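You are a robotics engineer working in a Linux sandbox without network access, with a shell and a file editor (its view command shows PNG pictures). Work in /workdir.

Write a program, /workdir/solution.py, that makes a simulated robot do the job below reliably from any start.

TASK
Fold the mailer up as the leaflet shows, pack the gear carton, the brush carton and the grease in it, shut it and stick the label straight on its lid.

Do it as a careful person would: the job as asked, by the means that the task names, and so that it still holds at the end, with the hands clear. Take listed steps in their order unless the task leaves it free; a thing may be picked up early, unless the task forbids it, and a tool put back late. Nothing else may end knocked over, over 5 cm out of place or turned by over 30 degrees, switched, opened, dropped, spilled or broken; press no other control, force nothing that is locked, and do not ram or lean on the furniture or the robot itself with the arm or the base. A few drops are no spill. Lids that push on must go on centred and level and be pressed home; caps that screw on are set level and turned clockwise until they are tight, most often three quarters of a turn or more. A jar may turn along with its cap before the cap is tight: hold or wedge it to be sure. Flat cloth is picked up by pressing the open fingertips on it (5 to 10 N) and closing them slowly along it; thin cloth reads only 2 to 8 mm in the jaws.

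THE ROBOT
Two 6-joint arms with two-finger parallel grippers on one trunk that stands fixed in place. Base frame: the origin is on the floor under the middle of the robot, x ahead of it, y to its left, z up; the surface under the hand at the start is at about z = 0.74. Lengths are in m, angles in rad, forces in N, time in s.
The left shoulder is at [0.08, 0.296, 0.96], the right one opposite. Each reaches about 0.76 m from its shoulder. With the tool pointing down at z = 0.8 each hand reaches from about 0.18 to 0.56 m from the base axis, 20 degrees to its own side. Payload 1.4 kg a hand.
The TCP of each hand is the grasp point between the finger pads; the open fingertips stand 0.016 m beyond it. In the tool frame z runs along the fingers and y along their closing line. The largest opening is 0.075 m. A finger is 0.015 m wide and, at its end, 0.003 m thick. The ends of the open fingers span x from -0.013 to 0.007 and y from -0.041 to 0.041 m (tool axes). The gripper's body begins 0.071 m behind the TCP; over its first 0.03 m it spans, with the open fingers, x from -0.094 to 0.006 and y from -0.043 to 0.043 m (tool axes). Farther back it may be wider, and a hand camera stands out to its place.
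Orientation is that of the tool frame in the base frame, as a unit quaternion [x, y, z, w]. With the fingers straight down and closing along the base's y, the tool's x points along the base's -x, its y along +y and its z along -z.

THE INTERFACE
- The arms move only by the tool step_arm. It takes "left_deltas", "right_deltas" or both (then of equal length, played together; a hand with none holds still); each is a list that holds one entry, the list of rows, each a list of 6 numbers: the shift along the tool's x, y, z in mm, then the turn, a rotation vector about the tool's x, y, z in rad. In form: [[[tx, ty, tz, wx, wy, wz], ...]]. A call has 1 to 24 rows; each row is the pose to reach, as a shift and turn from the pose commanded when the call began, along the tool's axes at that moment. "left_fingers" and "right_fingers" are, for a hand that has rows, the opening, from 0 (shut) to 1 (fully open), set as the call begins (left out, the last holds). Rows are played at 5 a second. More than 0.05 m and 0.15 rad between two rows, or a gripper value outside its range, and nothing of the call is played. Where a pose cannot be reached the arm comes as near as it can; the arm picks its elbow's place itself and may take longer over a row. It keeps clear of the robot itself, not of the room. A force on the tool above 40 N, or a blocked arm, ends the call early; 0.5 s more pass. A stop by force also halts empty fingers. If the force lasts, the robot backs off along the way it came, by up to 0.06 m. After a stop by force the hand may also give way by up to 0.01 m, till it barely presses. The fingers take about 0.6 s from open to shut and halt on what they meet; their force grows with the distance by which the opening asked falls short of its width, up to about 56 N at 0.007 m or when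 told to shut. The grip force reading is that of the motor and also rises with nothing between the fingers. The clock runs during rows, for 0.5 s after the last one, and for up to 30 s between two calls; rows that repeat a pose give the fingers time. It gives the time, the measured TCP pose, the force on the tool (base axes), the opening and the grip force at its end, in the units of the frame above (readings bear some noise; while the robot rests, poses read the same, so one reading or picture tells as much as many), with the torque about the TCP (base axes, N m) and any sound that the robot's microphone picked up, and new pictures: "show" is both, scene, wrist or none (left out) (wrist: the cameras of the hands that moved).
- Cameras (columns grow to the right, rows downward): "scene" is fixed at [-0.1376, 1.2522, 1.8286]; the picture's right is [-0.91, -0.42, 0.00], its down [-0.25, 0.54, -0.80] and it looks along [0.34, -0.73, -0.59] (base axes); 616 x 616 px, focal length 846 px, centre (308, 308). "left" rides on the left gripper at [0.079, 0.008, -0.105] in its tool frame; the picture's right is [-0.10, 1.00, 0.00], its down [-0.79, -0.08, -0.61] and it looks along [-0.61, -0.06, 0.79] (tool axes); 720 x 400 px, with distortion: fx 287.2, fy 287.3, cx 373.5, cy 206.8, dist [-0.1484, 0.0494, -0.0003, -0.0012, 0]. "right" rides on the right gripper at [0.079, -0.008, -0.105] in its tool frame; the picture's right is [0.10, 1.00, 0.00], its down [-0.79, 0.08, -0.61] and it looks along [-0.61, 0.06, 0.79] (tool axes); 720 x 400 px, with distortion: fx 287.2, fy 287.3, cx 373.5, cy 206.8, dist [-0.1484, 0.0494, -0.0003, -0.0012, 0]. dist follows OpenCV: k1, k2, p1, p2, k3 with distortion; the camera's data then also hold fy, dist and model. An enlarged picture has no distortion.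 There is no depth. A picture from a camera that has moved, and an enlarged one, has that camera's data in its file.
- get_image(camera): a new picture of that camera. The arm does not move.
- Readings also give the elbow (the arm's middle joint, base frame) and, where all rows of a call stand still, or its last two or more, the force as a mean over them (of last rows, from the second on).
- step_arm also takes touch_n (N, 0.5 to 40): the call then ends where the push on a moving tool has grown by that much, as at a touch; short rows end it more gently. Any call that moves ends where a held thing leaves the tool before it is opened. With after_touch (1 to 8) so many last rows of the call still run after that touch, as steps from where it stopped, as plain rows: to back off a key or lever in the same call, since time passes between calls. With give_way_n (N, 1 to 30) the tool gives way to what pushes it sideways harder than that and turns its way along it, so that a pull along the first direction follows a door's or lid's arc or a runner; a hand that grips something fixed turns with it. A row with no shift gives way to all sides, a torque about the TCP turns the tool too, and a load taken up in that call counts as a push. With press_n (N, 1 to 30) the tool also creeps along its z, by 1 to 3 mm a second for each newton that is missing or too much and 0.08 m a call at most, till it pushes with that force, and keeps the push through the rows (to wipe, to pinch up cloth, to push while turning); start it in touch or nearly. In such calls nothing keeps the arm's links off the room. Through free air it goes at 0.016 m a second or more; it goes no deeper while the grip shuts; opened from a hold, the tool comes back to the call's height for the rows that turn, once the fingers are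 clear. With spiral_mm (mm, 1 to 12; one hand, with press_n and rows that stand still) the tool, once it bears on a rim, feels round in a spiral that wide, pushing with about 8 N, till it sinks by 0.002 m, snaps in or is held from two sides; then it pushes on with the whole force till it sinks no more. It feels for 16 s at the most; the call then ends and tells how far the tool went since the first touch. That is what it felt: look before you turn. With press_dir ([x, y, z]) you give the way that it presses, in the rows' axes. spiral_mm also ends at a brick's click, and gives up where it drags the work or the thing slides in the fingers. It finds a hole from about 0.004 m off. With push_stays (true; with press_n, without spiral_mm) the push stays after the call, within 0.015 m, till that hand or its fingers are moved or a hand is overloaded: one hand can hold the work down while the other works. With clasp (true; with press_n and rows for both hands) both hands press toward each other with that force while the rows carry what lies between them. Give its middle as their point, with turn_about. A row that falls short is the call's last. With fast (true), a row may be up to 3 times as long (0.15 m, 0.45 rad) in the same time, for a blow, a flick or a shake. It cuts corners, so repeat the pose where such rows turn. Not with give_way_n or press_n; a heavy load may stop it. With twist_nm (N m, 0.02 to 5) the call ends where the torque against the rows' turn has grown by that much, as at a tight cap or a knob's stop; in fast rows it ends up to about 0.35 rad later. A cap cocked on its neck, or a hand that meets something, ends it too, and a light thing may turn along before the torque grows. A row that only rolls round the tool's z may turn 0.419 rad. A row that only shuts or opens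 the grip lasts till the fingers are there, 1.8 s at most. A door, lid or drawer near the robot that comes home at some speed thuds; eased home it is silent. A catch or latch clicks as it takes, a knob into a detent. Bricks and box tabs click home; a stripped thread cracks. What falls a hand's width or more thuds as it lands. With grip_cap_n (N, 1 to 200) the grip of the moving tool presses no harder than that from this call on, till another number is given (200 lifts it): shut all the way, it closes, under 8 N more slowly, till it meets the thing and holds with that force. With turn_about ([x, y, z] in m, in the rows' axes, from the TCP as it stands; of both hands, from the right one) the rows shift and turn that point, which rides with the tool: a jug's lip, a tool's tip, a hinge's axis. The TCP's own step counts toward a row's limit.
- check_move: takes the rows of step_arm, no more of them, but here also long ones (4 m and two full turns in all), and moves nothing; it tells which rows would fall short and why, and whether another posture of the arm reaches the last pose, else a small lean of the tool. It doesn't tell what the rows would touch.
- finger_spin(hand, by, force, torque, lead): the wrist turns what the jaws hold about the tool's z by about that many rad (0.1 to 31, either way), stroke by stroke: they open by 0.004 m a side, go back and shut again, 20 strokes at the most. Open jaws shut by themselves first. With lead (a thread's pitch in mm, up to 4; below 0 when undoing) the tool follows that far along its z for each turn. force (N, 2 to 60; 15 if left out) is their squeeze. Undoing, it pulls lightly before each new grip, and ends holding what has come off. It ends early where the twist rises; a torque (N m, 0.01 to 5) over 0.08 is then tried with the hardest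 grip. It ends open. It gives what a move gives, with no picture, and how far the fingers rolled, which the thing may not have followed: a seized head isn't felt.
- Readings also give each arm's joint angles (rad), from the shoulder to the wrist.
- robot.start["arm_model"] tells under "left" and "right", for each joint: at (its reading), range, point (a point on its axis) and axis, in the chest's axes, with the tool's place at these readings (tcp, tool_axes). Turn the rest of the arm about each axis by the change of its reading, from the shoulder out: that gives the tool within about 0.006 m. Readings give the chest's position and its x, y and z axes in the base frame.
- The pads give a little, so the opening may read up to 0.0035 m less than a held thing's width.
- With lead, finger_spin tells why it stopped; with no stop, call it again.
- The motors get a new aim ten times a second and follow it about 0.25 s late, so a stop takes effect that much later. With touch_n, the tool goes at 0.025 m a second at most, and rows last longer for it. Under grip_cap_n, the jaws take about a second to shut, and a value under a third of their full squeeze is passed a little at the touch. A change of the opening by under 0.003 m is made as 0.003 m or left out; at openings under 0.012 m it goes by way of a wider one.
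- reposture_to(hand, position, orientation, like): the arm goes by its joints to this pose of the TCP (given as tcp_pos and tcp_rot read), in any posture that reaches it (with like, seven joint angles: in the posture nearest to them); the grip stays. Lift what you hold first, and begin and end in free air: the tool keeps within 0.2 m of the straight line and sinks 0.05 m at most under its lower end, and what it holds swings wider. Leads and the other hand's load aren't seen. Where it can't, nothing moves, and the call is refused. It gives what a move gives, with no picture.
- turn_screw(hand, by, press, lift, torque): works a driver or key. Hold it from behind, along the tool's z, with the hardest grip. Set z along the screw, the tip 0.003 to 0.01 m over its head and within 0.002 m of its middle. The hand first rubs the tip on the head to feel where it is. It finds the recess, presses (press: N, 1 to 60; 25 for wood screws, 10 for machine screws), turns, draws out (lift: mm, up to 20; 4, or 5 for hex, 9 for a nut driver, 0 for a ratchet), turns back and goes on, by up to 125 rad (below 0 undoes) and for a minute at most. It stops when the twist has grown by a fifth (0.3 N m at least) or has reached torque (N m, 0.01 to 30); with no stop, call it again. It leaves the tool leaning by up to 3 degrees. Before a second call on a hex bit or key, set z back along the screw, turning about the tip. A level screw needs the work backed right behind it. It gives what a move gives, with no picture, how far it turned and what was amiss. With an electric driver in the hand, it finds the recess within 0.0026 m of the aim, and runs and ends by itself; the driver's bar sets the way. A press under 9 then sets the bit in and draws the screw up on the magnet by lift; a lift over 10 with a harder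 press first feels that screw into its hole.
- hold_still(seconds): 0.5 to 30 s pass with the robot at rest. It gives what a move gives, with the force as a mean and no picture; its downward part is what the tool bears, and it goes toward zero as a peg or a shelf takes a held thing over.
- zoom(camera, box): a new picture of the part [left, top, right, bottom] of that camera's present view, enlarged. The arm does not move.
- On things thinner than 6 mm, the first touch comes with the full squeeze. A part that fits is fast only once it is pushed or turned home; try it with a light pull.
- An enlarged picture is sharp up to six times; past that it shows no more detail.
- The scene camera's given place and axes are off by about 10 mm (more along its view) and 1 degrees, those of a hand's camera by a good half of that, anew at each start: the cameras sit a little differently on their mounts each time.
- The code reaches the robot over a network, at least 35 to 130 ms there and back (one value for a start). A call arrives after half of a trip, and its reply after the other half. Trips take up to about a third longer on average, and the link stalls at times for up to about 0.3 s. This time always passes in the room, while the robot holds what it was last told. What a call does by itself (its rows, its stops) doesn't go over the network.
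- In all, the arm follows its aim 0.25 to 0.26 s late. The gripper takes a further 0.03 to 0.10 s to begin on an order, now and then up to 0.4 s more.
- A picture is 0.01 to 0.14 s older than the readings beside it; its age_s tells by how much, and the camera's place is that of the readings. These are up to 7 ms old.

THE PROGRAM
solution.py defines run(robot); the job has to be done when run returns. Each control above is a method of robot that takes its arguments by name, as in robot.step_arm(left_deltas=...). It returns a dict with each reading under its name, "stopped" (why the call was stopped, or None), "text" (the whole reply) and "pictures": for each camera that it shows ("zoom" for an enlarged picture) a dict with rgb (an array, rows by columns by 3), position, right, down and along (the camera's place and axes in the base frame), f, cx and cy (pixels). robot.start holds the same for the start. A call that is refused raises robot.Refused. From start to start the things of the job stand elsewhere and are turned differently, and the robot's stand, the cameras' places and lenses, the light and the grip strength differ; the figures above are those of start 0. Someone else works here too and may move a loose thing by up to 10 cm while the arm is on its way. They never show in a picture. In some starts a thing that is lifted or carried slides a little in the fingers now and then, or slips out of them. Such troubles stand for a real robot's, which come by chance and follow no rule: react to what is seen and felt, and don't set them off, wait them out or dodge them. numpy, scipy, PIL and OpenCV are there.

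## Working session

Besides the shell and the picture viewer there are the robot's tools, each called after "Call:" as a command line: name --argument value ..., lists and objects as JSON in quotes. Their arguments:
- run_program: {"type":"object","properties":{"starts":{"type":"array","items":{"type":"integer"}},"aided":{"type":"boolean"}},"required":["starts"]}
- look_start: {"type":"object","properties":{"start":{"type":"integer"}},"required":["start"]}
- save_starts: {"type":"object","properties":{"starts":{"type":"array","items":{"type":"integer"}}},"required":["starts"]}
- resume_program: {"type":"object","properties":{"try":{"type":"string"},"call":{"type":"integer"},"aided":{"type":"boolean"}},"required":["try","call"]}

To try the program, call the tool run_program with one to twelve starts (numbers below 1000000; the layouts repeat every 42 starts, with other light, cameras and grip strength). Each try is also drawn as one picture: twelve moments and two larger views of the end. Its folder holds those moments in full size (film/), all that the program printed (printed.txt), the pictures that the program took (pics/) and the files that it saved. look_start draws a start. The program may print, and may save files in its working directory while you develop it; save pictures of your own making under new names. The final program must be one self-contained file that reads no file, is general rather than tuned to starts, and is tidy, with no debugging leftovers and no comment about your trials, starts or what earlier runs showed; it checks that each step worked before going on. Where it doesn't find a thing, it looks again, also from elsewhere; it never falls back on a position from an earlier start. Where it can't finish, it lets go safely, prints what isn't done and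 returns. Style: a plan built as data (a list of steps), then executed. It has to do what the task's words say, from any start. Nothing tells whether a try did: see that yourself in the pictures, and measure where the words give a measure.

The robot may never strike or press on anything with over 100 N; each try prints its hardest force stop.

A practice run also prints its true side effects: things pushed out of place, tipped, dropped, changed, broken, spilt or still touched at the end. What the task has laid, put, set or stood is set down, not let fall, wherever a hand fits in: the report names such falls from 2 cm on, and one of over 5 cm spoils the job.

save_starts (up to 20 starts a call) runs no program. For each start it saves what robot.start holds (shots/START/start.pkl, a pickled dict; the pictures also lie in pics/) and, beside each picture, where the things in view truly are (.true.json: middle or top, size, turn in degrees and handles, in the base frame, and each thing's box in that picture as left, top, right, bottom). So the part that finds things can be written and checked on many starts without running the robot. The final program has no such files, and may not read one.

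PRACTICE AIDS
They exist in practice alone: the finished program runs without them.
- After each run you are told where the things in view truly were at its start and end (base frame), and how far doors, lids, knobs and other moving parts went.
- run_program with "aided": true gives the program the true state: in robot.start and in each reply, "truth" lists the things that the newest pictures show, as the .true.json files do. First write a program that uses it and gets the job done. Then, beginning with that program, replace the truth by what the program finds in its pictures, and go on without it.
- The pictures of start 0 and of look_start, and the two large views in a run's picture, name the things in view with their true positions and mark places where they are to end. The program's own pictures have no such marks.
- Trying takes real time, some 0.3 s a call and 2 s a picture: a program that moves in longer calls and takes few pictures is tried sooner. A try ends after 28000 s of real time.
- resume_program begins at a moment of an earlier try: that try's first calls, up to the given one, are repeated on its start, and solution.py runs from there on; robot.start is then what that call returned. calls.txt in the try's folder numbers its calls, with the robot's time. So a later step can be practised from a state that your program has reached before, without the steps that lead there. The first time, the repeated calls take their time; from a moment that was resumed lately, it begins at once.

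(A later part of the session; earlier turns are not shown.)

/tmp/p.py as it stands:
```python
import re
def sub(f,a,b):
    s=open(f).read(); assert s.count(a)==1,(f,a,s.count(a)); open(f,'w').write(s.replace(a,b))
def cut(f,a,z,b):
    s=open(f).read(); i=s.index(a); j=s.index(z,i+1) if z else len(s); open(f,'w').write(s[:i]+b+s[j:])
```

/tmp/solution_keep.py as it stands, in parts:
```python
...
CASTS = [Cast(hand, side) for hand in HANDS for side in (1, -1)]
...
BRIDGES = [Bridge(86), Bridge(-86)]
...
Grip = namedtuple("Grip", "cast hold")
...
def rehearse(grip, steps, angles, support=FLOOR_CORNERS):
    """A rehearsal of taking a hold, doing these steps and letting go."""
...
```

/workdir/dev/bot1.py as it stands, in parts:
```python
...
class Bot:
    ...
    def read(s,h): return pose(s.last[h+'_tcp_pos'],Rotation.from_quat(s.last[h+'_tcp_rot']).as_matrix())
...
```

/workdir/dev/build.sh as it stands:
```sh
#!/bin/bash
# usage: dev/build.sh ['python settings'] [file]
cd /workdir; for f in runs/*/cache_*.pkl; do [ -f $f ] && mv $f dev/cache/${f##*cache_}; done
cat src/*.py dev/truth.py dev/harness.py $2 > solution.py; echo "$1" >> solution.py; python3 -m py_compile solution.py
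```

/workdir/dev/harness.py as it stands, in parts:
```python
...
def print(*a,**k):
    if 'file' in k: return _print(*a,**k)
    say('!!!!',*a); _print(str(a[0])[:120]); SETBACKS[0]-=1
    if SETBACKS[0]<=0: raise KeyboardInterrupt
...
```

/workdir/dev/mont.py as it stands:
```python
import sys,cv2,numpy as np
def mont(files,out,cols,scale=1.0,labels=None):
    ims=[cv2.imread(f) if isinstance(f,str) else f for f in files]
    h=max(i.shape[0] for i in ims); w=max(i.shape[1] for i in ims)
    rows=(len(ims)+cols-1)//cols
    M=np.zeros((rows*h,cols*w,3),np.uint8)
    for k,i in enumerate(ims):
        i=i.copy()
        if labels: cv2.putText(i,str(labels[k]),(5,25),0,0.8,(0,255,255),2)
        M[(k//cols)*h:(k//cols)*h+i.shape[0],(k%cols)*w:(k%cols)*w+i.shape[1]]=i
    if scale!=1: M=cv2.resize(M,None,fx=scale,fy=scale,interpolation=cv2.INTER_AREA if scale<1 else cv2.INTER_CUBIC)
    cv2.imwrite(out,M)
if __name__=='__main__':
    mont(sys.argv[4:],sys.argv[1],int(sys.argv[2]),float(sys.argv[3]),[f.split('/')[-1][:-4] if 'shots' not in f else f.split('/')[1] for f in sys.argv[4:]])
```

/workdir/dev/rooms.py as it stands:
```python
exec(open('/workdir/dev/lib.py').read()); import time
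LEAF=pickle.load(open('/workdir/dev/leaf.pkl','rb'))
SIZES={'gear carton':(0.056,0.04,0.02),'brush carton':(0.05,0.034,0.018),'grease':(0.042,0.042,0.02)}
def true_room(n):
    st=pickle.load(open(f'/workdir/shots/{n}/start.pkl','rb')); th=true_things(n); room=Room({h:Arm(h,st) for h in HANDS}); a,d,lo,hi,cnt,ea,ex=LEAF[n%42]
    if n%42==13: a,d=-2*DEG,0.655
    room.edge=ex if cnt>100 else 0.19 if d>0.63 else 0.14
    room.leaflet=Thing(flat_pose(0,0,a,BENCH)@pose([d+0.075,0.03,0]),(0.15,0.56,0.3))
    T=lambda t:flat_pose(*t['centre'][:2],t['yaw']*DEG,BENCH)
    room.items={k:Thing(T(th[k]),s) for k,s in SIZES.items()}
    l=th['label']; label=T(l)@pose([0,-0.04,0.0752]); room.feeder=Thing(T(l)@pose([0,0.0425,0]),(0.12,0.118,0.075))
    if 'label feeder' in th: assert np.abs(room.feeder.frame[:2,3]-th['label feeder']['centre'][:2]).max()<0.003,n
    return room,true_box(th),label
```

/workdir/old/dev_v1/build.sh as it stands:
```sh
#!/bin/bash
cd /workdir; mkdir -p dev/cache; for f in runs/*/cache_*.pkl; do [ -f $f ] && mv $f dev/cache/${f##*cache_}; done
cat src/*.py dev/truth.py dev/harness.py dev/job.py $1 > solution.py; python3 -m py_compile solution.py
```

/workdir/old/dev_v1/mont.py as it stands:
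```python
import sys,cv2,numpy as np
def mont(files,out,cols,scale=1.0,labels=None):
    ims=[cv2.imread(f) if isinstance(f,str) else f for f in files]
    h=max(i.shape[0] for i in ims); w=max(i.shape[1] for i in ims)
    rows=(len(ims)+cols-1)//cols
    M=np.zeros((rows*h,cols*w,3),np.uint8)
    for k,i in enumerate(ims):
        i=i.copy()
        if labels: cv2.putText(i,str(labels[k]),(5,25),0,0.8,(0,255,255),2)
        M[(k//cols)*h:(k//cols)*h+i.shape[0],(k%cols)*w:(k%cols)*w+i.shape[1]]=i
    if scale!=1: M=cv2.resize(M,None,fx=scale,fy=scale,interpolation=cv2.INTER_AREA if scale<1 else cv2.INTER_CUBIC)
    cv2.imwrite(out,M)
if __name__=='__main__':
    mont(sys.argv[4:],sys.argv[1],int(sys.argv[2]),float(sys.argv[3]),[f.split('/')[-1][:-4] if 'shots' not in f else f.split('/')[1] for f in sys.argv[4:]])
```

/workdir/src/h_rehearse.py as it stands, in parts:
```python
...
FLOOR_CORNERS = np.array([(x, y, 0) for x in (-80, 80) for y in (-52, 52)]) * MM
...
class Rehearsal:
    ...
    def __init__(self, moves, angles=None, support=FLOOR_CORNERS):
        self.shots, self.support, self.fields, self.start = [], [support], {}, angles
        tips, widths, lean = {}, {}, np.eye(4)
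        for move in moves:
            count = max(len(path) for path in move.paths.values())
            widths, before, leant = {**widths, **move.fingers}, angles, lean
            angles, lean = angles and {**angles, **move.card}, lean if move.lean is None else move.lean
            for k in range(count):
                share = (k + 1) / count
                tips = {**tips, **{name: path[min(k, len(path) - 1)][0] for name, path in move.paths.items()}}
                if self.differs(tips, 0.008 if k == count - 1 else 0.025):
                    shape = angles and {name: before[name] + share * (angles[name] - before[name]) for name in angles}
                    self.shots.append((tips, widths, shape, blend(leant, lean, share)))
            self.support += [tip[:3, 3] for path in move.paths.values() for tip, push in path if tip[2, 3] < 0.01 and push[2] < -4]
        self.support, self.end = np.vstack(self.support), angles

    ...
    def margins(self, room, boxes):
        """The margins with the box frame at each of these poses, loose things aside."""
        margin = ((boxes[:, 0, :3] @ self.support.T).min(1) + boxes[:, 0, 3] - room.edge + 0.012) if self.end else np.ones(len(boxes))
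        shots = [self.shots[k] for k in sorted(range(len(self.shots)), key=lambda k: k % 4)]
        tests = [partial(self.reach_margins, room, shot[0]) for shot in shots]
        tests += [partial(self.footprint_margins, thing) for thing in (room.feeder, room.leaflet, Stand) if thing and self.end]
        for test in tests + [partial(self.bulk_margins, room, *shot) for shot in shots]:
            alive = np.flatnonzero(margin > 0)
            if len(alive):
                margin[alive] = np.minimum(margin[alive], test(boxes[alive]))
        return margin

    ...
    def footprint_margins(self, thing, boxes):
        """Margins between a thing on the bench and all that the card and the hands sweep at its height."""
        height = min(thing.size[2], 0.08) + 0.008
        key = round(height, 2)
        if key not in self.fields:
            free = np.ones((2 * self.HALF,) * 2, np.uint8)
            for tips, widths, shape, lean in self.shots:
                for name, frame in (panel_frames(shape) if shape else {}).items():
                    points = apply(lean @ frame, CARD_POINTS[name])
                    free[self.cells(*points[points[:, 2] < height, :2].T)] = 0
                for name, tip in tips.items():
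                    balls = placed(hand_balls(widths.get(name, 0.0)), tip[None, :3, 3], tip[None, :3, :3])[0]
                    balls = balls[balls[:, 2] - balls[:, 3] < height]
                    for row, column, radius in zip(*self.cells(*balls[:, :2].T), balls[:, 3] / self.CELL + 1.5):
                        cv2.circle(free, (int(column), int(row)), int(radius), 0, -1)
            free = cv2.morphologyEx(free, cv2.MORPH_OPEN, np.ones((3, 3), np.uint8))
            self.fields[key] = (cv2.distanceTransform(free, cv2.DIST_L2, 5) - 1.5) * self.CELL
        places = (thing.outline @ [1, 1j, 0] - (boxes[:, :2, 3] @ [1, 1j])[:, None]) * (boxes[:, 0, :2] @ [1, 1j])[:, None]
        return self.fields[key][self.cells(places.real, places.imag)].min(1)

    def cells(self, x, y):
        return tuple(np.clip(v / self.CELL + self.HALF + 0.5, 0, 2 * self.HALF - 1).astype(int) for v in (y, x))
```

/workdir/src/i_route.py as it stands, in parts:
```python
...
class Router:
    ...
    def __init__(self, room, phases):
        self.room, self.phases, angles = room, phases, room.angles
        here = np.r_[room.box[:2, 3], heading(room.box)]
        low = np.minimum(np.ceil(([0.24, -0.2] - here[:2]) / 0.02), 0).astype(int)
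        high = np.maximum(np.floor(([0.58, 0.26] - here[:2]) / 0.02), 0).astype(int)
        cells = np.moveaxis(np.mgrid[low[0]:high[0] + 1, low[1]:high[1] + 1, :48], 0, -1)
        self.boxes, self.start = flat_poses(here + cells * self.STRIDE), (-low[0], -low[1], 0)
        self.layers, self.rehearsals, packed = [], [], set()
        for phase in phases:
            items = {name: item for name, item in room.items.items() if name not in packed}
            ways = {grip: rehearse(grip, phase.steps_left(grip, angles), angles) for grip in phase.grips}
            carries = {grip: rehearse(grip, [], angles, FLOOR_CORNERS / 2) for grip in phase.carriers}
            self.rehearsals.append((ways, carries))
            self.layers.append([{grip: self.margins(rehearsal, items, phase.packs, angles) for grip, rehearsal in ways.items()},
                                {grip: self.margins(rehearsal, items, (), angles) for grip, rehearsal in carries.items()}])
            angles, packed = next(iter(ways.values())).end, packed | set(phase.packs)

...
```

```bash
cd /workdir; cat dev/lib.py; cat > dev/t51.py <<'E'
exec(open('/workdir/dev/rooms.py').read())
for n in range(42):
    room,blank,label=true_room(n); room.box=blank; room.label=label
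    out=[]
    for cast in CASTS:
      for hold in BRIDGES:
        r=rehearse(Grip(cast,hold),[],room.angles,FLOOR_CORNERS/2)
        out.append(round(r.margins(room,blank[None])[0]*1e3))
    r=rehearse(Grip(CASTS[0],BRIDGES[0]),[],room.angles,FLOOR_CORNERS/2)
    print(n,out,[round(r.footprint_margins(t,blank[None])[0]*1e3) for t in (room.feeder,room.leaflet,Stand,*room.items.values())])
E
python3 dev/t51.py
```

```text
import os; os.environ['OMP_NUM_THREADS']='1'; os.environ['OPENBLAS_NUM_THREADS']='1'
import json,pickle,glob,sys
sys.path.insert(0,'/workdir/dev')
from mont import mont
for f in sorted(glob.glob('/workdir/src/*.py')): exec(compile(open(f).read(),f,'exec'))
exec(open('/workdir/dev/truth.py').read())
0 [-94, -160, 17, 17, 17, 17, -13, -160] [28, 17, 158, 68, 163, 76]
1 [-123, -160, 50, 50, 50, 50, 18, -160] [66, 70, 142, 90, 18, 65]
2 [-104, -129, 19, 19, -160, 19, -160, -160] [58, 19, 164, 125, 114, 60]
3 [40, 40, -46, -160, -50, -160, 40, 40] [40, 146, 40, 40, 66, 111]
4 [3, -160, 50, 50, 50, 50, -91, -160] [76, 52, 196, 37, 130, 31]
5 [-106, -160, 34, 34, 34, 34, 6, -50] [89, 34, 156, 53, 16, 52]
6 [-39, -84, 47, 47, 47, 47, -85, -160] [94, 46, 134, 105, 170, 42]
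7 [12, 12, -139, -160, -160, 12, -160, -160] [75, 12, 144, 105, 65, 41]
8 [-165, -160, 50, 15, 50, 22, 50, -12] [58, 58, 90, 38, 103, 43]
9 [-160, 24, -160, -160, 16, 24, -160, -160] [140, 24, 170, 86, 35, 46]
10 [-31, -160, 38, 38, 38, 38, -59, -160] [118, 38, 214, 104, 161, 216]
11 [-1, -160, 47, 47, 40, 47, -76, -160] [47, 72, 230, 105, 172, 27]
12 [-6, -160, 48, 28, 48, 48, -92, -160] [48, 67, 178, 76, 63, 14]
13 [-160, -160, -160, -9, -87, -160, 41, -9] [92, 41, 111, 149, 51, 82]
14 [-126, -160, 38, 6, 8, 38, -52, -95] [87, 70, 38, 24, 52, 47]
15 [-2, -4, -160, -160, -2, -18, -2, -2] [-2, 72, 90, 34, 19, 112]
16 [-160, -160, -160, 32, 32, 21, 32, -8] [85, 32, 202, 34, 104, 32]
17 [-5, -160, 8, -4, 8, 8, -77, -160] [8, 24, 226, 147, 74, 43]
18 [-160, -160, -160, 20, 20, 20, -36, -82] [51, 20, 214, 28, 38, 22]
19 [-160, -160, -160, -160, -151, -160, 21, 21] [69, 21, 159, 64, 158, 129]
20 [-142, -160, 31, -9, 5, 31, -22, -73] [31, 50, 46, 30, 10, 91]
21 [-127, -160, 4, 4, 4, 4, 4, -34] [167, 4, 137, 58, 23, 83]
22 [-123, -160, 18, 18, 18, 18, 11, -47] [83, 18, 123, 25, 106, 80]
23 [-134, -149, 48, -26, -1, 48, -20, -160] [55, 48, 76, 57, 42, 85]
24 [-18, -69, 50, 50, 50, 50, -81, -160] [75, 91, 174, 50, 149, 70]
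25 [-84, -160, 34, 34, 34, 34, -22, -160] [96, 34, 164, 152, 48, 88]
26 [-66, -160, 50, 50, 50, 50, -23, -160] [147, 98, 208, 53, 30, 85]
27 [-160, -160, -160, 43, 1, -160, 43, 43] [114, 43, 187, 76, 56, 110]
28 [-160, -160, 2, 42, 42, -7, 42, 22] [42, 54, 201, 54, 98, 50]
29 [-69, -111, 4, 4, 4, 4, -160, -160] [14, 4, 140, 54, 71, 154]
30 [-141, -160, 29, 29, 29, 27, 29, -8] [180, 29, 146, 52, 21, 84]
31 [-106, -160, 50, 50, 50, 50, -39, -85] [99, 53, 92, 65, 26, 48]
32 [-118, -160, 33, 33, 33, 33, -31, -160] [105, 33, 82, 77, 34, 34]
33 [-26, -160, 27, 27, 27, 27, -74, -160] [34, 27, 182, 53, 38, 151]
34 [-160, -160, -160, 10, 10, 10, 10, -7] [154, 10, 264, 14, 38, 97]
35 [-95, -160, 32, 32, 32, 32, -13, -70] [146, 32, 141, 17, 45, 114]
36 [-70, -160, 39, 39, 39, 39, -66, -104] [39, 62, 116, 121, 163, 50]
37 [-89, -160, 24, 24, 24, 24, -16, -160] [65, 24, 164, 94, 22, 79]
38 [-110, -160, 4, 4, -160, -160, -160, -160] [4, 31, 232, 38, 99, 38]
39 [-160, -160, -160, 50, -100, -160, 50, 50] [58, 82, 166, 94, 26, 151]
40 [-119, -160, 38, 38, 38, 38, 16, -43] [52, 38, 141, 170, 28, 60]
41 [-69, -160, 50, 50, 50, 50, -30, -160] [117, 76, 188, 44, 41, 84]
```

```bash
cd /workdir; cat src/d_arm.py; cat dev/harness.py
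```

```text
# ---------------------------------------------------------------- the arms and their errors
# The motors' readings miss the real hand by millimetres and degrees. Each arm gets a model of that:
# joint offsets, sag, small shifts of each joint's axis and of the camera, fitted to pictures of the blank.

TIP = pose([-0.001, 0, 0.016])
DEG = np.pi / 180
ERROR_MEAN = np.r_[np.zeros(6), np.array([0, 0.03, 0.015, 0.28, 0.46, 0]) * DEG,
                   0, 0, -0.002, 0, -0.85 * DEG, 0, np.zeros(36)]
ERROR_SPREAD = np.r_[0.01, 0.01, 0.012, 0.06, 0.035, 0.045, np.array([1e-3, 0.02, 0.02, 0.06, 0.08, 1e-3]) * DEG,
                     0.014, 0.005, 0.003, 0.004, 0.005, 0.01,
                     np.ravel([[shift * MM] * 3 + [6e-4] * 3 for shift in (0.3, 1.8, 2.2, 0.5, 0.6)]),
                     [0.0045] * 3, [0.004] * 3]
PLAY = np.array([0, 0, 0, 0.1, 0.07, 0]) * DEG
STIFFNESS = np.array([80.0, 80, 80, 10, 10, 10])
FRICTION = np.array([0.13, 0.23, 0.18, 0.1, 0.25, 0.18]) * DEG
NO_PUSH = np.zeros(3)


class Failed(Exception):
    """A step did not work out."""


class Arm:
    def __init__(self, name, start):
        self.name = name
        self.side = 1 if name == "left" else -1
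        chest = pose(start["chest position"], turn(rotvec(np.array(start["chest axes"]).T)))
        self.chain = Chain(start["arm_model"][name], chest)
        self.real = Chain(start["arm_model"][name], chest)
        self.linkage = Linkage(self.chain)
        self.take_reading(start)
        self.mount = inverse(self.read) @ View(start["pictures"][name]).frame
        self.set_errors(ERROR_MEAN.copy())
        self.resync()

    def take_reading(self, reply):
        rotation = Rotation.from_quat(reply[self.name + "_tcp_rot"]).as_matrix()
        self.read = pose(reply[self.name + "_tcp_pos"], rotation)
        self.q = self.chain.solve(self.read, np.array(reply[self.name + "_joint angles"])[self.chain.used])[0]
        self.width = reply[self.name + "_gripper_width"]

    def resync(self):
        """Take the present pose for the commanded one."""
        self.q_command, self.lead = self.q, np.zeros(6)
        self.orders = self.read, self.q, self.q, self.lead, self.tip, NO_PUSH

    @property
    def orders(self):
        return self.command, self.q_command, self.q_aim, self.lead, self.aim, self.push

    @orders.setter
    def orders(self, orders):
        self.command, self.q_command, self.q_aim, self.lead, self.aim, self.push = orders

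    def set_errors(self, errors):
        self.errors = errors
        frame = np.eye(4)
        for k, (point, axis) in enumerate(zip(self.chain.point, self.chain.axis)):
            frame = frame @ pose(point) @ nudge(errors[12 + 6 * k:18 + 6 * k]) @ pose(-point)
            self.real.point[k], self.real.axis[k] = apply(frame, point), frame[:3, :3] @ axis
            frame = frame @ hinge(point, axis, errors[k])
        self.real.tool = frame @ self.chain.tool @ TIP
        self.camera = inverse(TIP) @ self.mount @ nudge(errors[-6:])

    def weight_torques(self, q):
        tool, points, axes = self.chain.forward(q)
        centres = [(points[k] + points[k + 1]) / 2 for k in (1, 2, 3)] + [points[5], apply(tool, [-0.04, 0, -0.1])]
        torques = np.zeros(6)
        for k, (centre, mass) in enumerate(zip(centres, (1.2, 1.0, 0.45, 0.4, 0.7)), 2):
            lever = centre - points[:k]
            torques[:k] -= 9.81 * mass * (axes[:k, 0] * lever[:, 1] - axes[:k, 1] * lever[:, 0])
        return torques

    def sag(self, q):
        torques = self.weight_torques(q)
        return self.errors[6:12] * torques + PLAY * np.tanh(torques / 0.05)

    def tip_at(self, q):
        """Real pose of the fingertips' middle for these joint readings."""
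        return self.real.forward(q + self.sag(q))[0]

    @property
    def strain(self):
        """The joints' torques against what the hand touches."""
        return STIFFNESS * (self.q_command - self.lead - self.q)

    @property
    def tip(self):
        return self.tip_at(self.q - self.errors[6:12] * self.strain)

    @property
    def posture(self):
        """The real joint angles."""
        return self.q + self.errors[:6] + self.sag(self.q)

    def levers(self, q):
        """Joint torques for each newton at the fingertips."""
        tool, points, axes = self.chain.forward(q)
        return np.cross(axes, apply(tool, TIP[:3, 3]) - points)

    @property
    def force(self):
        """The force with which the fingertips push, from the joints' give."""
        weights = 1 / (STIFFNESS * FRICTION.clip(0.2 * DEG))
        return np.linalg.lstsq(self.levers(self.q) * weights[:, None], self.strain * weights, rcond=None)[0]

    def joints_for(self, tip, near):
        """Joint readings that bring the real fingertips to this pose, and their margin to the joints' ends."""
        q, margin = self.real.solve(tip, near)
        return q - self.sag(q), margin

    def order(self, q, push):
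        """The next orders, the tool pose to command first, leading the joints by their friction and by their give under the push."""
        self.lead = np.clip(self.lead + 2 * (q - self.q_aim), -FRICTION, FRICTION)
        self.q_aim, self.aim, self.push = q, self.tip_at(q), push
        self.q_command = q + self.lead + (1 / STIFFNESS + self.errors[6:12]) * (self.levers(q) @ push)
        self.command = self.chain.forward(self.q_command)[0]
        return self.orders

    def camera_model(self, q):
        """The real camera pose, with its derivatives (in its own axes) by the errors and by the joints."""
        tip, points, axes = self.real.forward(q + self.sag(q))
        frame = tip @ self.camera
        back, lever = frame[:3, :3].T, frame[:3, 3] - points
        joints = np.vstack([back @ np.cross(axes, lever).T, back @ axes.T])
        columns = [joints, joints * self.weight_torques(q)]
        link = np.eye(3)
        for k in range(6):
            columns.append(np.block([[back @ link, back @ np.cross(link.T, lever[k]).T],
                                     [np.zeros((3, 3)), back @ link]]))
            link = turn(axes[k] * (q[k] - self.chain.at[k] + self.errors[k])) @ link
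        return frame, np.hstack(columns + [np.eye(6)]), joints


class Survey:
    """Fits both arms' errors, the scene camera's pose and the blank's places to all sightings of the flat blank."""

    def __init__(self, arms, scene_frame):
        self.arms, self.given = arms, scene_frame
        self.scene_error = np.zeros(6)
        self.places, self.sightings = [], []

    @property
    def scene(self):
        return self.given @ nudge(self.scene_error)

    def blank(self, index=-1):
        return flat_pose(*self.places[index], BENCH + CARD / 2)

    def new_place(self, frame):
        self.places.append(np.r_[frame[:2, 3], heading(frame)])

    def add(self, camera, in_box, covariance):
        q = self.arms[camera].q.copy() if camera in HANDS else None
        self.sightings.append((camera, q, len(self.places) - 1, in_box, covariance))

    def solve(self, rounds=3):
        n = len(ERROR_MEAN)
        slots = {"left": slice(0, n), "right": slice(n, 2 * n), "scene": slice(2 * n, 2 * n + 6)}
        spread = np.r_[ERROR_SPREAD, ERROR_SPREAD, [0.01] * 3, [0.012] * 3, np.ones(3 * len(self.places))]
        for _ in range(rounds):
            x = np.r_[self.arms["left"].errors, self.arms["right"].errors, self.scene_error, np.ravel(self.places)]
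            normal = np.diag(spread ** -2)
            pull = normal @ (np.r_[ERROR_MEAN, ERROR_MEAN, np.zeros(6), np.ravel(self.places)] - x)
            for camera, q, place, in_box, covariance in self.sightings:
                jacobian = np.zeros((6, len(x)))
                noise = covariance + np.diag([3e-4] * 3 + [6e-4] * 3) ** 2
                if camera == "scene":
                    frame, jacobian[:, slots[camera]] = self.scene, np.eye(6)
                else:
                    frame, jacobian[:, slots[camera]], joints = self.arms[camera].camera_model(q)
                    noise = noise + (joints * (np.array([1.6, 0.4, 0.1, 0.7, 0.4, 0.3]) * 1e-3) ** 2) @ joints.T
                blank, back = self.blank(place), frame[:3, :3].T
                first = 2 * n + 6 + 3 * place
                jacobian[:3, first:first + 2] = -back[:, :2]
                jacobian[:, first + 2] = -np.r_[back @ np.cross(UP, frame[:3, 3] - blank[:3, 3]), back @ UP]
                error = twist(inverse(frame) @ blank @ in_box)
                weight = np.linalg.inv(noise)
                if len(self.sightings) > 8 and np.linalg.norm(error[:3]) < 0.015:
                    weight /= 1 + error @ weight @ error / 40
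                normal += jacobian.T @ weight @ jacobian
                pull += jacobian.T @ weight @ error
            x += np.linalg.solve(normal, pull)
            for name in HANDS:
                self.arms[name].set_errors(x[slots[name]])
            self.scene_error, self.places = x[slots["scene"]], list(x[2 * n + 6:].reshape(-1, 3))
        self.covariance = np.linalg.inv(normal)
        for arm in self.arms.values():
            arm.aim = arm.tip_at(arm.q_aim)


def tool_axes(facing, lean=0.0, towards=0.0):
    """Fingers down with the camera looking to the heading facing, then the tips leant out to a heading (degrees)."""
    upright = turn(UP * facing * DEG) @ np.diag([-1.0, 1.0, -1.0])
    return turn(np.array([np.sin(towards * DEG), -np.cos(towards * DEG), 0]) * lean * DEG) @ upright


def waypoints(path):
    """A path as a list of (pose, push)."""
    return [point if isinstance(point, tuple) else (point, NO_PUSH)
            for point in (path if isinstance(path, list) else [path])]


class Rig:
    """The robot, driven by real fingertip poses."""

    def __init__(self, robot):
        self.robot = robot
        self.arms = {name: Arm(name, robot.start) for name in HANDS}
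        self.reply, self.clicks = robot.start, 0

    def note(self, reply):
        self.reply = reply
        self.clicks += reply["text"].count("click")
        for arm in self.arms.values():
            arm.take_reading(reply)
        return reply

    def look(self, camera):
        return View(self.robot.get_image(camera=camera)["pictures"][camera])

    def zoom(self, camera, box):
        return View(self.robot.zoom(camera=camera, box=[int(v) for v in box])["pictures"]["zoom"])

    def rows(self, paths, pace):
        """Each hand's joints and push, row by row, with a pause at sharp corners, which the arms would cut."""
        paths = {name: waypoints(path) for name, path in paths.items()}
        last = {name: (self.arms[name].aim, self.arms[name].push) for name in paths}
        joints = {name: self.arms[name].q_aim for name in paths}
        rows, speeds = [], {name: np.zeros(3) for name in paths}
        for k in range(max(len(path) for path in paths.values())):
            goal = {name: path[min(k, len(path) - 1)] for name, path in paths.items()}
            count = 1
            for name in paths:
                step = twist(inverse(last[name][0]) @ goal[name][0])
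                needs = (np.linalg.norm(step[:3]) / pace, np.linalg.norm(step[3:]) / min(0.11, 10 * pace),
                         np.linalg.norm(goal[name][1] - last[name][1]) / 2.5)
                count = max(count, int(np.ceil(max(needs) - 0.05)))
            before, speeds = speeds, {name: (goal[name][0] - last[name][0])[:3, 3] / count for name in paths}
            if any(np.linalg.norm(old) > 0.011 and old @ new < 0.7 * np.linalg.norm(old) * np.linalg.norm(new)
                   for old, new in zip(before.values(), speeds.values())):
                rows.append(rows[-1])
            for share in np.arange(1, count + 1) / count:
                row = {}
                for name in paths:
                    (a, push_a), (b, push_b) = last[name], goal[name]
                    joints[name], margin = self.arms[name].joints_for(blend(a, b, share), joints[name])
                    if margin < 0.03:
                        raise Failed(f"the {name} hand can't reach {np.round(b[:3, 3], 3)}")
                    row[name] = joints[name], push_a + share * (push_b - push_a)
                rows.append(row)
            last = goal
        return rows

    def move(self, paths, pace=0.03, fingers=None, rest=1, carrying=False, **options):
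        """Follow lists of fingertip poses, each with a push if need be, at pace metres a row.
        Card that brushes both fingers passes for a held thing; unless carrying, its leaving stops nothing."""
        rows, brushes = self.rows(paths, pace), 4
        rows += [rows[-1]] * rest
        for name, width in (fingers or {}).items():
            options[name + "_fingers"] = float(np.clip(width / 0.075, 0, 1))
        while rows:
            size = int(np.ceil(len(rows) / np.ceil(len(rows) / 24)))
            orders = {name: [self.arms[name].orders] + [self.arms[name].order(*row[name]) for row in rows[:size]] for name in paths}
            for name, (first, *others) in orders.items():
                deltas = [twist(inverse(first[0]) @ order[0]) for order in others]
                options[name + "_deltas"] = [np.round(np.array(deltas) / [MM, MM, MM, 1, 1, 1], 5).tolist()]
            reply = self.note(self.robot.step_arm(**options))
            stop, short = reply["stopped"], dict(re.findall(r"(\w+) hand out of reach.*?row (\d+)", reply["text"]))
            if short and not stop:
                for name in paths:
                    self.arms[name].orders = orders[name][min(map(int, short.values())) - (name in short)]
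                if any(np.abs(self.arms[name].q_aim - q).max() > 0.02 for name, (q, _) in rows[-1].items()):
                    raise Failed(f"the {min(short)} hand fell short of its path")
                break
            if stop:
                idle = {name: (arm.aim, arm.push) for name, arm in self.arms.items() if name not in paths}
                for arm in self.arms.values():
                    arm.resync()
                row = re.search(r"row (\d+)", stop)
                if carrying or not row or "left the tool" not in stop or not brushes:
                    raise Failed(stop)
                size, brushes = max(int(row.group(1)) - 1, 0), brushes - 1
                goal = {name: (self.arms[name].tip_at(q), push) for name, (q, push) in rows[size].items()}
                self.move({**goal, **idle}, 0.02, rest=0)
            rows = rows[size:]
        return reply

    def wait(self, seconds):
        self.note(self.robot.hold_still(seconds=seconds))

    def settle(self, name, target, push):
        """Bring a hand onto the target in spite of the joints' friction: along its push, if it has one."""
        arm = self.arms[name]
        for _ in range(3):
            miss = (target - arm.tip)[:3, 3]
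            if push.any():
                miss = unit(push) * np.clip(miss @ unit(push), -0.006, 0.006)
            if np.linalg.norm(miss) < 0.8 * MM:
                break
            self.move({name: (pose(arm.aim[:3, 3] + miss, target[:3, :3]), push)}, 0.007)

import sys,types,time,io,traceback,hashlib
SINGLES=['FLOOR_PIN','FLAP_PIN','WALL_PINCH','TUCK_PINCH','BACKSTOP','CLASP','NO_PUSH','NO_LOAD']
def _singles(): return {**{n:globals()[n] for n in SINGLES},'B0':BRIDGES[0],'B1':BRIDGES[1]}
class Pk(pickle.Pickler):
    def persistent_id(s,o):
        if isinstance(o,Spy): return 'spy'
        if isinstance(o,(type,types.FunctionType)) and globals().get(o.__name__) is o: return 'g:'+o.__name__
        for n,v in s.singles.items():
            if v is o: return n
class Upk(pickle.Unpickler):
    def persistent_load(s,k): return globals().get('SPY') if k=='spy' else globals()[k[2:]] if k[:2]=='g:' else _singles()[k]
def dump(o,path):
    with open(path,'wb') as f: p=Pk(f); p.singles=_singles(); p.dump(o)
def load(path): return Upk(open(path,'rb')).load()
def say(*a):
    with open('log.txt','a') as f: print(*a,file=f)
def short(k): return ''.join(w[0] for w in k.split()) if ' ' in k else k
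def fmt(v,d=0): return '['+' '.join(f'{x:.{d}f}' for x in v)+']'
class Spy:
    def __init__(s,robot,n=0):
        s._r=robot; s.n=n; s.start=robot.start; s.Refused=robot.Refused; s.truth={}; s.pics=0; s.seen(robot.start)
    def seen(s,r):
        s.now={t['name']:t for t in r.get('truth',[])}; s.truth.update(s.now); s.t=r.get('t',getattr(s,'t',0))
    def __getattr__(s,name):
        def call(**kw):
            if time.time()-T0>REAL_LIMIT: raise KeyboardInterrupt
            r=getattr(s._r,name)(**kw); s.n+=1; s.seen(r); s.pics+=name in('zoom','get_image')
            if r.get('stopped'): say('   !!',s.n,r['stopped'][:90])
            for line in r['text'].split('\n'):
                if 'sound' in line or 'heard' in line or 'click' in line or 'thud' in line or 'reach' in line: say('   >>',s.n,line[:120])
            return r
        return call
    def angles(s): return {NAMES[k]:t['now'] for k,t in s.truth.items() if k in NAMES}
def tbox(job,th=None):
    th=SPY.truth if th is None else th
    if 'mailer' not in th: return None
    keep={n:t for n,t in SPY.now.items() if n=='mailer' or NAMES.get(n) in('front','back','left outer','right outer')}
    T=true_box(keep) if len(keep)>=3 and 'mailer' in keep else flat_pose(*th['mailer']['centre'][:2],th['mailer']['yaw']*DEG,0.7414)
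    T=getattr(job,'gauge',np.eye(4))@T; T[2,3]=BENCH+CARD/2; return T
def pos(T): return fmt([T[0,3]*1e3,T[1,3]*1e3,wrap(heading(T)+np.pi/2)/DEG])
def off(A,B): D=inverse(A)@B; return fmt(np.r_[D[:2,3]*1e3,heading(D)/DEG],1)
def wrap_method(cls,name,before=None,after=None):
    old=getattr(cls,name)
    def new(s,*a,**k):
        if before: before(s,*a,**k)
        r=old(s,*a,**k)
        if after: after(s,r,*a,**k)
        return r
    setattr(cls,name,new)
def tag_view(rig,view,*a,**k): view.call=SPY.n; view.truth=dict(SPY.now)
wrap_method(Rig,'look',after=tag_view); wrap_method(Rig,'zoom',after=tag_view)
EXPECT={}
def angle_text(a,ref=None):
    return ' '.join(f'{short(k)}={v:.0f}' for k,v in a.items() if abs(v-EXPECT.get(k,0))>1.5)
def log_verify(job,name,move,tip,push):
    if 'DRY' in globals(): return
    a=job.rig.arms[name]; B=job.room.box; t=''
    if SPY.now:
        now={NAMES[k]:v['now'] for k,v in SPY.now.items() if k in NAMES}; t=angle_text(now); EXPECT.update({k:v for k,v in now.items() if abs(v-EXPECT.get(k,0))>1.5})
        if 'mailer' in SPY.now: t+=' box'+off(B,tbox(job))+(f" tilt {SPY.now['mailer'].get('tilt')}" if SPY.now['mailer'].get('tilt') else '')
    say('     .',SPY.n,name[0].upper(),fmt(apply(inverse(B),a.tip[:3,3])*1e3+[0,0,1.4]),'m'+fmt(B[:3,:3].T@(a.aim-a.tip)[:3,3]*1e3),'F'+fmt(B[:3,:3].T@a.force),f'w{a.width*1e3:.1f}',t)
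wrap_method(Job,'verify',before=log_verify)
def record(job,kind,views,**more):
    if 'DRY' in globals(): return
    rec=dict(kind=kind,n=SPY.n,views=[dict(call=v.call,camera=v.camera,frame=v.frame,truth=v.truth) for v in views],box=job.room.box,angles=dict(job.room.angles),
        balls={h:job.pilot.bulk(h)[0] for h in HANDS},tips={h:a.tip for h,a in job.rig.arms.items()},widths={h:a.width for h,a in job.rig.arms.items()},
        tbox=tbox(job),tangles=SPY.angles(),gauge=getattr(job,'gauge',None),holders=job.holders,phase=PHASE[0],items={k:v.frame for k,v in job.room.items.items()},label=job.room.label,**more)
    with open('records.pkl','ab') as f: pickle.dump(rec,f)
PHASE=['']
_measure=Job.measure
class FakeFit:
    def unseen(s,c): return []
def measure(job,sightings,creases=()):
    if 'DRY' in globals(): return FakeFit()
    views=[s.view for s in sightings]
    record(job,'measure',views,creases=list(creases),locked=set(job.locked),vballs=[s.balls for s in sightings],doubts=[s.doubt for s in sightings]); before=job.room.box
    t0=time.process_time(); fit=_measure(job,sightings,creases); text=f'{time.process_time()-t0:.1f}s '
    text+=f'sc {fit.score:.0f} ag {fit.agreement:.2f} '+''.join(f'?{short(k)} ' for k in fit.unseen(creases)) if fit else 'UNSOUND '
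    if SPY.truth:
        ta=SPY.angles(); text+='err'+off(tbox(job),job.room.box)+' '+' '.join(f'{short(k)}={v:.0f}({ta[k]:.0f})' for k,v in job.room.angles.items() if k in ta and (abs(v-ta[k])>4 or k in creases))
    else: text+=' '.join(f'{short(k)}={v:.0f}' for k,v in job.room.angles.items() if k in creases)
    say('   measure',[v.call for v in views],pos(job.room.box),'moved'+off(before,job.room.box),text)
    return fit
Job.measure=measure
def log_locate(job,r,item):
    t=SPY.truth.get(item); say('   located',item,item in job.packed,t and hasattr(job,'gauge') and fmt(apply(inverse(tbox(job)),apply(job.gauge,t['centre']))*1e3),t and t.get('tilt'))
wrap_method(Job,'locate',after=log_locate)
_sol=Stick.seen_on_lid
def sol(job):
    r=_sol(job); say('   on lid',None if r is None else off(np.eye(4),r),SPY.n); return r
Stick.seen_on_lid=staticmethod(sol)
def describe(grip): return f"{grip.cast.worker[0].upper()}{grip.cast.side:+d} {type(grip.hold).__name__ if grip.hold else '-'}"
def log_route(f,r):
    say(f'   route {time.process_time()-f.t0:.1f}s from',pos(f.job.room.box))
    for ph,st in list(zip(f.plan,f.stops))[:ROUTE_LINES[0]]: say('       ',ph.title[:30].ljust(30),describe(st.grip),pos(st.box),f'{st.rehearsal.margins(f.job.room,st.box[None])[0]*1e3:.0f}',[describe(l.grip)+f' {len(l.boxes)}' for l in st.legs] or '')
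    ROUTE_LINES[0]=3
ROUTE_LINES=[20]
wrap_method(Foreman,'route',before=lambda f:setattr(f,'t0',time.process_time()),after=log_route)
def checkpoint(f):
    title=f.plan[0].title
    if title!=PHASE[0]:
        PHASE[0]=title; say(f'## {title} | call {SPY.n} t {SPY.t:.0f} pics {SPY.pics} cpu {time.process_time():.0f} real {time.time()-T0:.0f}')
        if STOP_AT and title.startswith(STOP_AT): raise KeyboardInterrupt
        if 'DRY' not in globals() and SAVE:
            for st in f.stops:
                for r in [st.rehearsal]+[l.rehearsal for l in st.legs]: r.fields={}
            rp=f.job.rig.reply; f.job.rig.reply=None; dump((f.job,f.stops,len(f.plan),SPY.n,SPY.truth),f'ck_{SPY.n}.pkl'); f.job.rig.reply=rp
wrap_method(Foreman,'arrive',before=checkpoint)
wrap_method(Job,'take',before=lambda j,g:g!=j.grip and g.hold and say('  take',describe(g),SPY.n))
wrap_method(Job,'carry',before=lambda j,l:say('  carry to',pos(l.boxes[-1]),SPY.n))
wrap_method(Job,'set_aside',before=lambda j,n,*a:say('  set aside',n,SPY.n),after=lambda j,r,n,*a:say('  put at',pos(j.room.items[n].frame)))
wrap_method(Job,'feel',after=lambda j,r,*a:say('   felt',fmt(r[:3,3]*1e3,1),SPY.n))
_jf=Arm.joints_for
def jf(s,tip,near):
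    q,m=_jf(s,tip,near)
    if m<0.03: say('   reach',s.name,round(m,3),fmt(q,2),'near',fmt(near,2),'ideal',fmt(s.linkage.joints(tip[None])[0],2),'err',fmt(s.errors[:6],2))
    return q,m
Arm.joints_for=jf
wrap_method(Job,'let_go',before=lambda j:say('  let go',SPY.n))
def log_notice(j,r,name,view):
    t=view.truth.get(name); T=j.room.label@pose([0,0.04,0]) if name=='label' and r else j.room.items[name].frame if r else None
    say('   notice',name,view.call,r and pos(T),off(j.gauge@flat_pose(*t['centre'][:2],t['yaw']*DEG),T) if r and t and hasattr(j,'gauge') else '')
wrap_method(Job,'notice',after=log_notice)
for c_ in(Fold,Pack,Stick): wrap_method(c_,'perform',before=lambda s,j,g,a:say('  do',getattr(getattr(s,'script',None),'__name__',getattr(s,'item','label')),getattr(s,'fixed','') or '',describe(g),'try',a,SPY.n))
_print=print
def print(*a,**k):
    if 'file' in k: return _print(*a,**k)
    say('!!!!',*a); _print(str(a[0])[:120]); SETBACKS[0]-=1
    if SETBACKS[0]<=0: raise KeyboardInterrupt
_get_ready=get_ready
def get_ready(job):
    if RESUME: return
    key=hashlib.md5(np.array(SPY.start['pictures']['scene']['position']).tobytes()).hexdigest()[:8]+'.pkl' if CACHE else ''
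    if CACHE and os.path.exists('/workdir/dev/cache/'+key):
        old=load('/workdir/dev/cache/'+key)
        for h,a in job.rig.arms.items(): a.mount=old.rig.arms[h].mount; a.set_errors(old.rig.arms[h].errors); a.resync()
        job.survey.__dict__.update({**old.survey.__dict__,'arms':job.rig.arms}); job.room.__dict__.update({**old.room.__dict__,'arms':job.rig.arms})
        job.pilot.ceiling=BENCH+0.06
        for h in HANDS: job.park(h)
        job.pilot.ceiling=BENCH; job.look('scene')
    else:
        _get_ready(job)
        if CACHE: rp=job.rig.reply; job.rig.reply=None; dump(job,'cache_'+key); job.rig.reply=rp
    if SPY.truth: job.gauge=job.room.box@inverse(true_box(SPY.truth)); say('gauge',off(true_box(SPY.truth),job.room.box))
    r=job.room; say('edge',round(r.edge,3),'leaflet',pos(r.leaflet.frame),r.leaflet.size.round(2),'pinch',label_pinch_for(r))
_run=run; _Job=Job; _Foreman=Foreman; RESUME=None; STOP_AT=None; SAVE=True; CK=None
def find_ck(st):
    import glob
    for f in sorted(glob.glob('/workdir/runs/*/ck_*.pkl'),reverse=True):
        n=f.split('ck_')[1][:-4]; c=os.path.dirname(f)+'/calls.txt'
        t=[float(l.split()[1]) for l in open(c) if l.split()[0]==n] if os.path.exists(c) else []
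        if t and abs(t[0]-st['t'])<0.11:
            r=load(f); job=r[0]; say('resumed',f)
            for s in('left','right'):
                if s+' outer' in job.locked: job.locked|={s+' front ear',s+' back ear'}; job.room.angles={**job.room.angles,s+' front ear':90,s+' back ear':90}
            return r
    raise Exception('no checkpoint at t=%s'%st['t'])
def run(robot):
    global SPY,T0,RESUME
    SPY=Spy(robot); T0=time.time()
    if robot.start['t']>0:
        job,stops,count,SPY.n,truth=RESUME=find_ck(robot.start); SPY.truth={**truth,**SPY.truth}; job.rig.reply=robot.start
        for h,a in job.rig.arms.items(): assert np.abs(a.read[:3,3]-robot.start[h+'_tcp_pos']).max()<0.002 or 'text' in robot.start,'wrong call'
        _Job.__new__=staticmethod(lambda cls,*a:job); _Job.__init__=lambda s,r:None
        def init(s,job,plan): s.job,s.plan,s.stops=job,list(plan)[-count:],(stops if KEEP_ROUTE else [])
        _Foreman.__init__=init
    try: _run(SPY)
    except KeyboardInterrupt: pass
    except Exception: say(traceback.format_exc()); raise
    finally: say(f'## end call {SPY.n} t {SPY.t:.0f} pics {SPY.pics} cpu {time.process_time():.0f} real {time.time()-T0:.0f}')
KEEP_ROUTE=True; CACHE=False; REAL_LIMIT=1e9; SETBACKS=[99]
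```

```bash
cd /workdir; cat > /tmp/e.py <<'E'
exec(open('/tmp/p.py').read())
f='src/h_rehearse.py'
sub(f,'''    @property
    def loose_blocks(self):''','''    @property
    def fixtures(self):
        return [thing for thing in (self.feeder, self.leaflet, Stand) if thing]

    @property
    def loose_blocks(self):''')
sub(f,"self.shots, self.support, self.fields, self.start = [], [support], {}, angles","self.shots, self.support, self.fields, self.start, self.grace = [], [support], {}, angles, 0.0")
sub(f,"for thing in (room.feeder, room.leaflet, Stand) if thing and self.end]","for thing in room.fixtures if self.end]")
sub(f,"return self.fields[key][self.cells(places.real, places.imag)].min(1)\n",'''return self.fields[key][self.cells(places.real, places.imag)].min(1) + self.grace

    def excuse(self, room):
        """Let the mailer come as near to the fixtures as it already lies."""
        self.grace = np.clip(0.004 - min(self.footprint_margins(thing, room.box[None])[0] for thing in room.fixtures), 0, 0.012)
''')
f='src/i_route.py'
sub(f,'''            self.rehearsals.append((ways, carries))
''','''            for rehearsal in carries.values() if phase is phases[0] else ():
                rehearsal.excuse(room)
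            self.rehearsals.append((ways, carries))
''')
E
python3 /tmp/e.py; (python3 dev/dry.py 15 >/tmp/d15.txt 2>&1 & python3 dev/dry.py 26 > /tmp/d26.txt 2>&1; wait); cat /tmp/d15.txt /tmp/d26.txt; grep -v '^   measure' /tmp/dry/15/log.txt | head -60; grep -E '^(##|!!|  set|  put)' /tmp/dry/26/log.txt
```

```text
edge 0.191 leaflet [715 -26 85] [0.15 0.56 0.3 ] pinch Pinch(cast=Cast(worker='right', side=1), slope=70, skew=0)
## lift the front wall | call 2 t 7 pics 0 cpu 1 real 0
  set aside gear carton 2
  put at [326 525 90]
   route 31.9s from [431 70 158]
        lift the front wall            L+1 Bridge [371 110 -142] 13 ['R-1 Bridge 9']
        lift the back wall             R+1 Bridge [311 130 -14] 27 ['R-1 Bridge 18']
        raise the front wall           R+1 Pin [351 210 23] 21 ['L-1 Bridge 6']
        raise the back wall            L-1 Pin [351 210 23] 29 
        turn in the right ears         R+1 WallPinch [331 250 8] 20 ['R+1 WallPinch 3']
        turn in the left ears          L-1 WallPinch [471 -30 16] 18 ['L-1 WallPinch 15']
        roll and lock the left wall    L-1 WallPinch [471 -30 16] 21 
        roll and lock the right wall   R+1 WallPinch [371 190 38] 19 ['R+1 WallPinch 12']
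        pack the three items           L-1 - [351 150 46] 21 ['L-1 WallPinch 3']
        turn in the lid's right wing   R+1 TuckPinch [371 90 1] 31 ['L-1 WallPinch 7']
        turn in the lid's left wing    L-1 TuckPinch [371 90 1] 26 
        lower the lid                  L-1 - [371 90 1] 24 
        tuck the flap in               L-1 Backstop [371 90 1] 33 
        press the lid home             L-1 - [371 90 1] 56 
        stick the label on             R+1 - [371 90 1] 33 
  take R-1 Bridge 16
  carry to [371 110 -142] 24
  take L+1 Bridge 30
  do lift_front_moves  L+1 Bridge try 0 41
## lift the back wall | call 62 t 125 pics 11 cpu 35 real 35
  take R-1 Bridge 62
  carry to [311 130 -14] 73
  take R+1 Bridge 82
  do lift_back_moves  R+1 Bridge try 0 94
## raise the front wall | call 107 t 219 pics 21 cpu 37 real 37
  take L-1 Bridge 107
  carry to [351 210 23] 119
  take R+1 Pin 126
  do front_moves  R+1 Pin try 0 138
## raise the back wall | call 151 t 303 pics 31 cpu 39 real 38
  take L-1 Pin 151
  do back_moves  L-1 Pin try 0 161
## turn in the right ears | call 175 t 349 pics 36 cpu 40 real 40
  take R+1 WallPinch 175
  carry to [331 250 8] 184
  do ear_moves {'end': 'front'} R+1 WallPinch try 0 192
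  do ear_moves {'end': 'back'} R+1 WallPinch try 0 201
## turn in the left ears | call 213 t 432 pics 47 cpu 42 real 42
  take L-1 WallPinch 213
  carry to [471 -30 16] 225
  do ear_moves {'end': 'front'} L-1 WallPinch try 0 233
  do ear_moves {'end': 'back'} L-1 WallPinch try 0 242
## roll and lock the left wall | call 253 t 519 pics 58 cpu 43 real 43
  do raise_side_moves  L-1 WallPinch try 0 253
  do lock_side_moves  L-1 WallPinch try 0 266
## roll and lock the right wall | call 290 t 580 pics 64 cpu 45 real 45
  take R+1 WallPinch 290
  carry to [371 190 38] 302
  do raise_side_moves  R+1 WallPinch try 0 310
  do lock_side_moves  R+1 WallPinch try 0 323
## pack the three items | call 347 t 680 pics 75 cpu 47 real 47
  take L-1 WallPinch 347
  carry to [351 150 46] 359
  do gear carton  L-1 - try 0 369
  do brush carton  L-1 - try 0 389
## lift the front wall | call 2 t 7 pics 0 cpu 2 real 1
  set aside gear carton 2
  put at [577 325 113]
  set aside brush carton 14
  put at [577 450 157]
## lift the back wall | call 74 t 143 pics 12 cpu 34 real 33
## raise the front wall | call 97 t 191 pics 17 cpu 35 real 35
## raise the back wall | call 120 t 229 pics 22 cpu 36 real 36
## turn in the right ears | call 144 t 275 pics 27 cpu 38 real 37
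## turn in the left ears | call 181 t 351 pics 38 cpu 40 real 39
## roll and lock the left wall | call 219 t 428 pics 49 cpu 42 real 42
## roll and lock the right wall | call 263 t 503 pics 58 cpu 44 real 44
## pack the three items | call 318 t 600 pics 69 cpu 47 real 47
## turn in the lid's right wing | call 385 t 733 pics 84 cpu 52 real 52
## turn in the lid's left wing | call 424 t 808 pics 97 cpu 53 real 53
## lower the lid | call 456 t 868 pics 108 cpu 55 real 55
## tuck the flap in | call 470 t 894 pics 112 cpu 55 real 55
## press the lid home | call 499 t 947 pics 120 cpu 57 real 57
## stick the label on | call 511 t 966 pics 124 cpu 57 real 57
## end call 558 t 1042 pics 134 cpu 59 real 59
```

```bash
cd /workdir; dev/build.sh "CACHE=False; SETBACKS=[6]; REAL_LIMIT=3600"; rm -rf /tmp/dry; (seq 0 41 | nice -n 19 xargs -P 1 -I{} sh -c 'python3 dev/dry.py {} > /tmp/dryout_{}.txt 2>&1' > /dev/null 2>&1 &)
```

```text
(no output)
```

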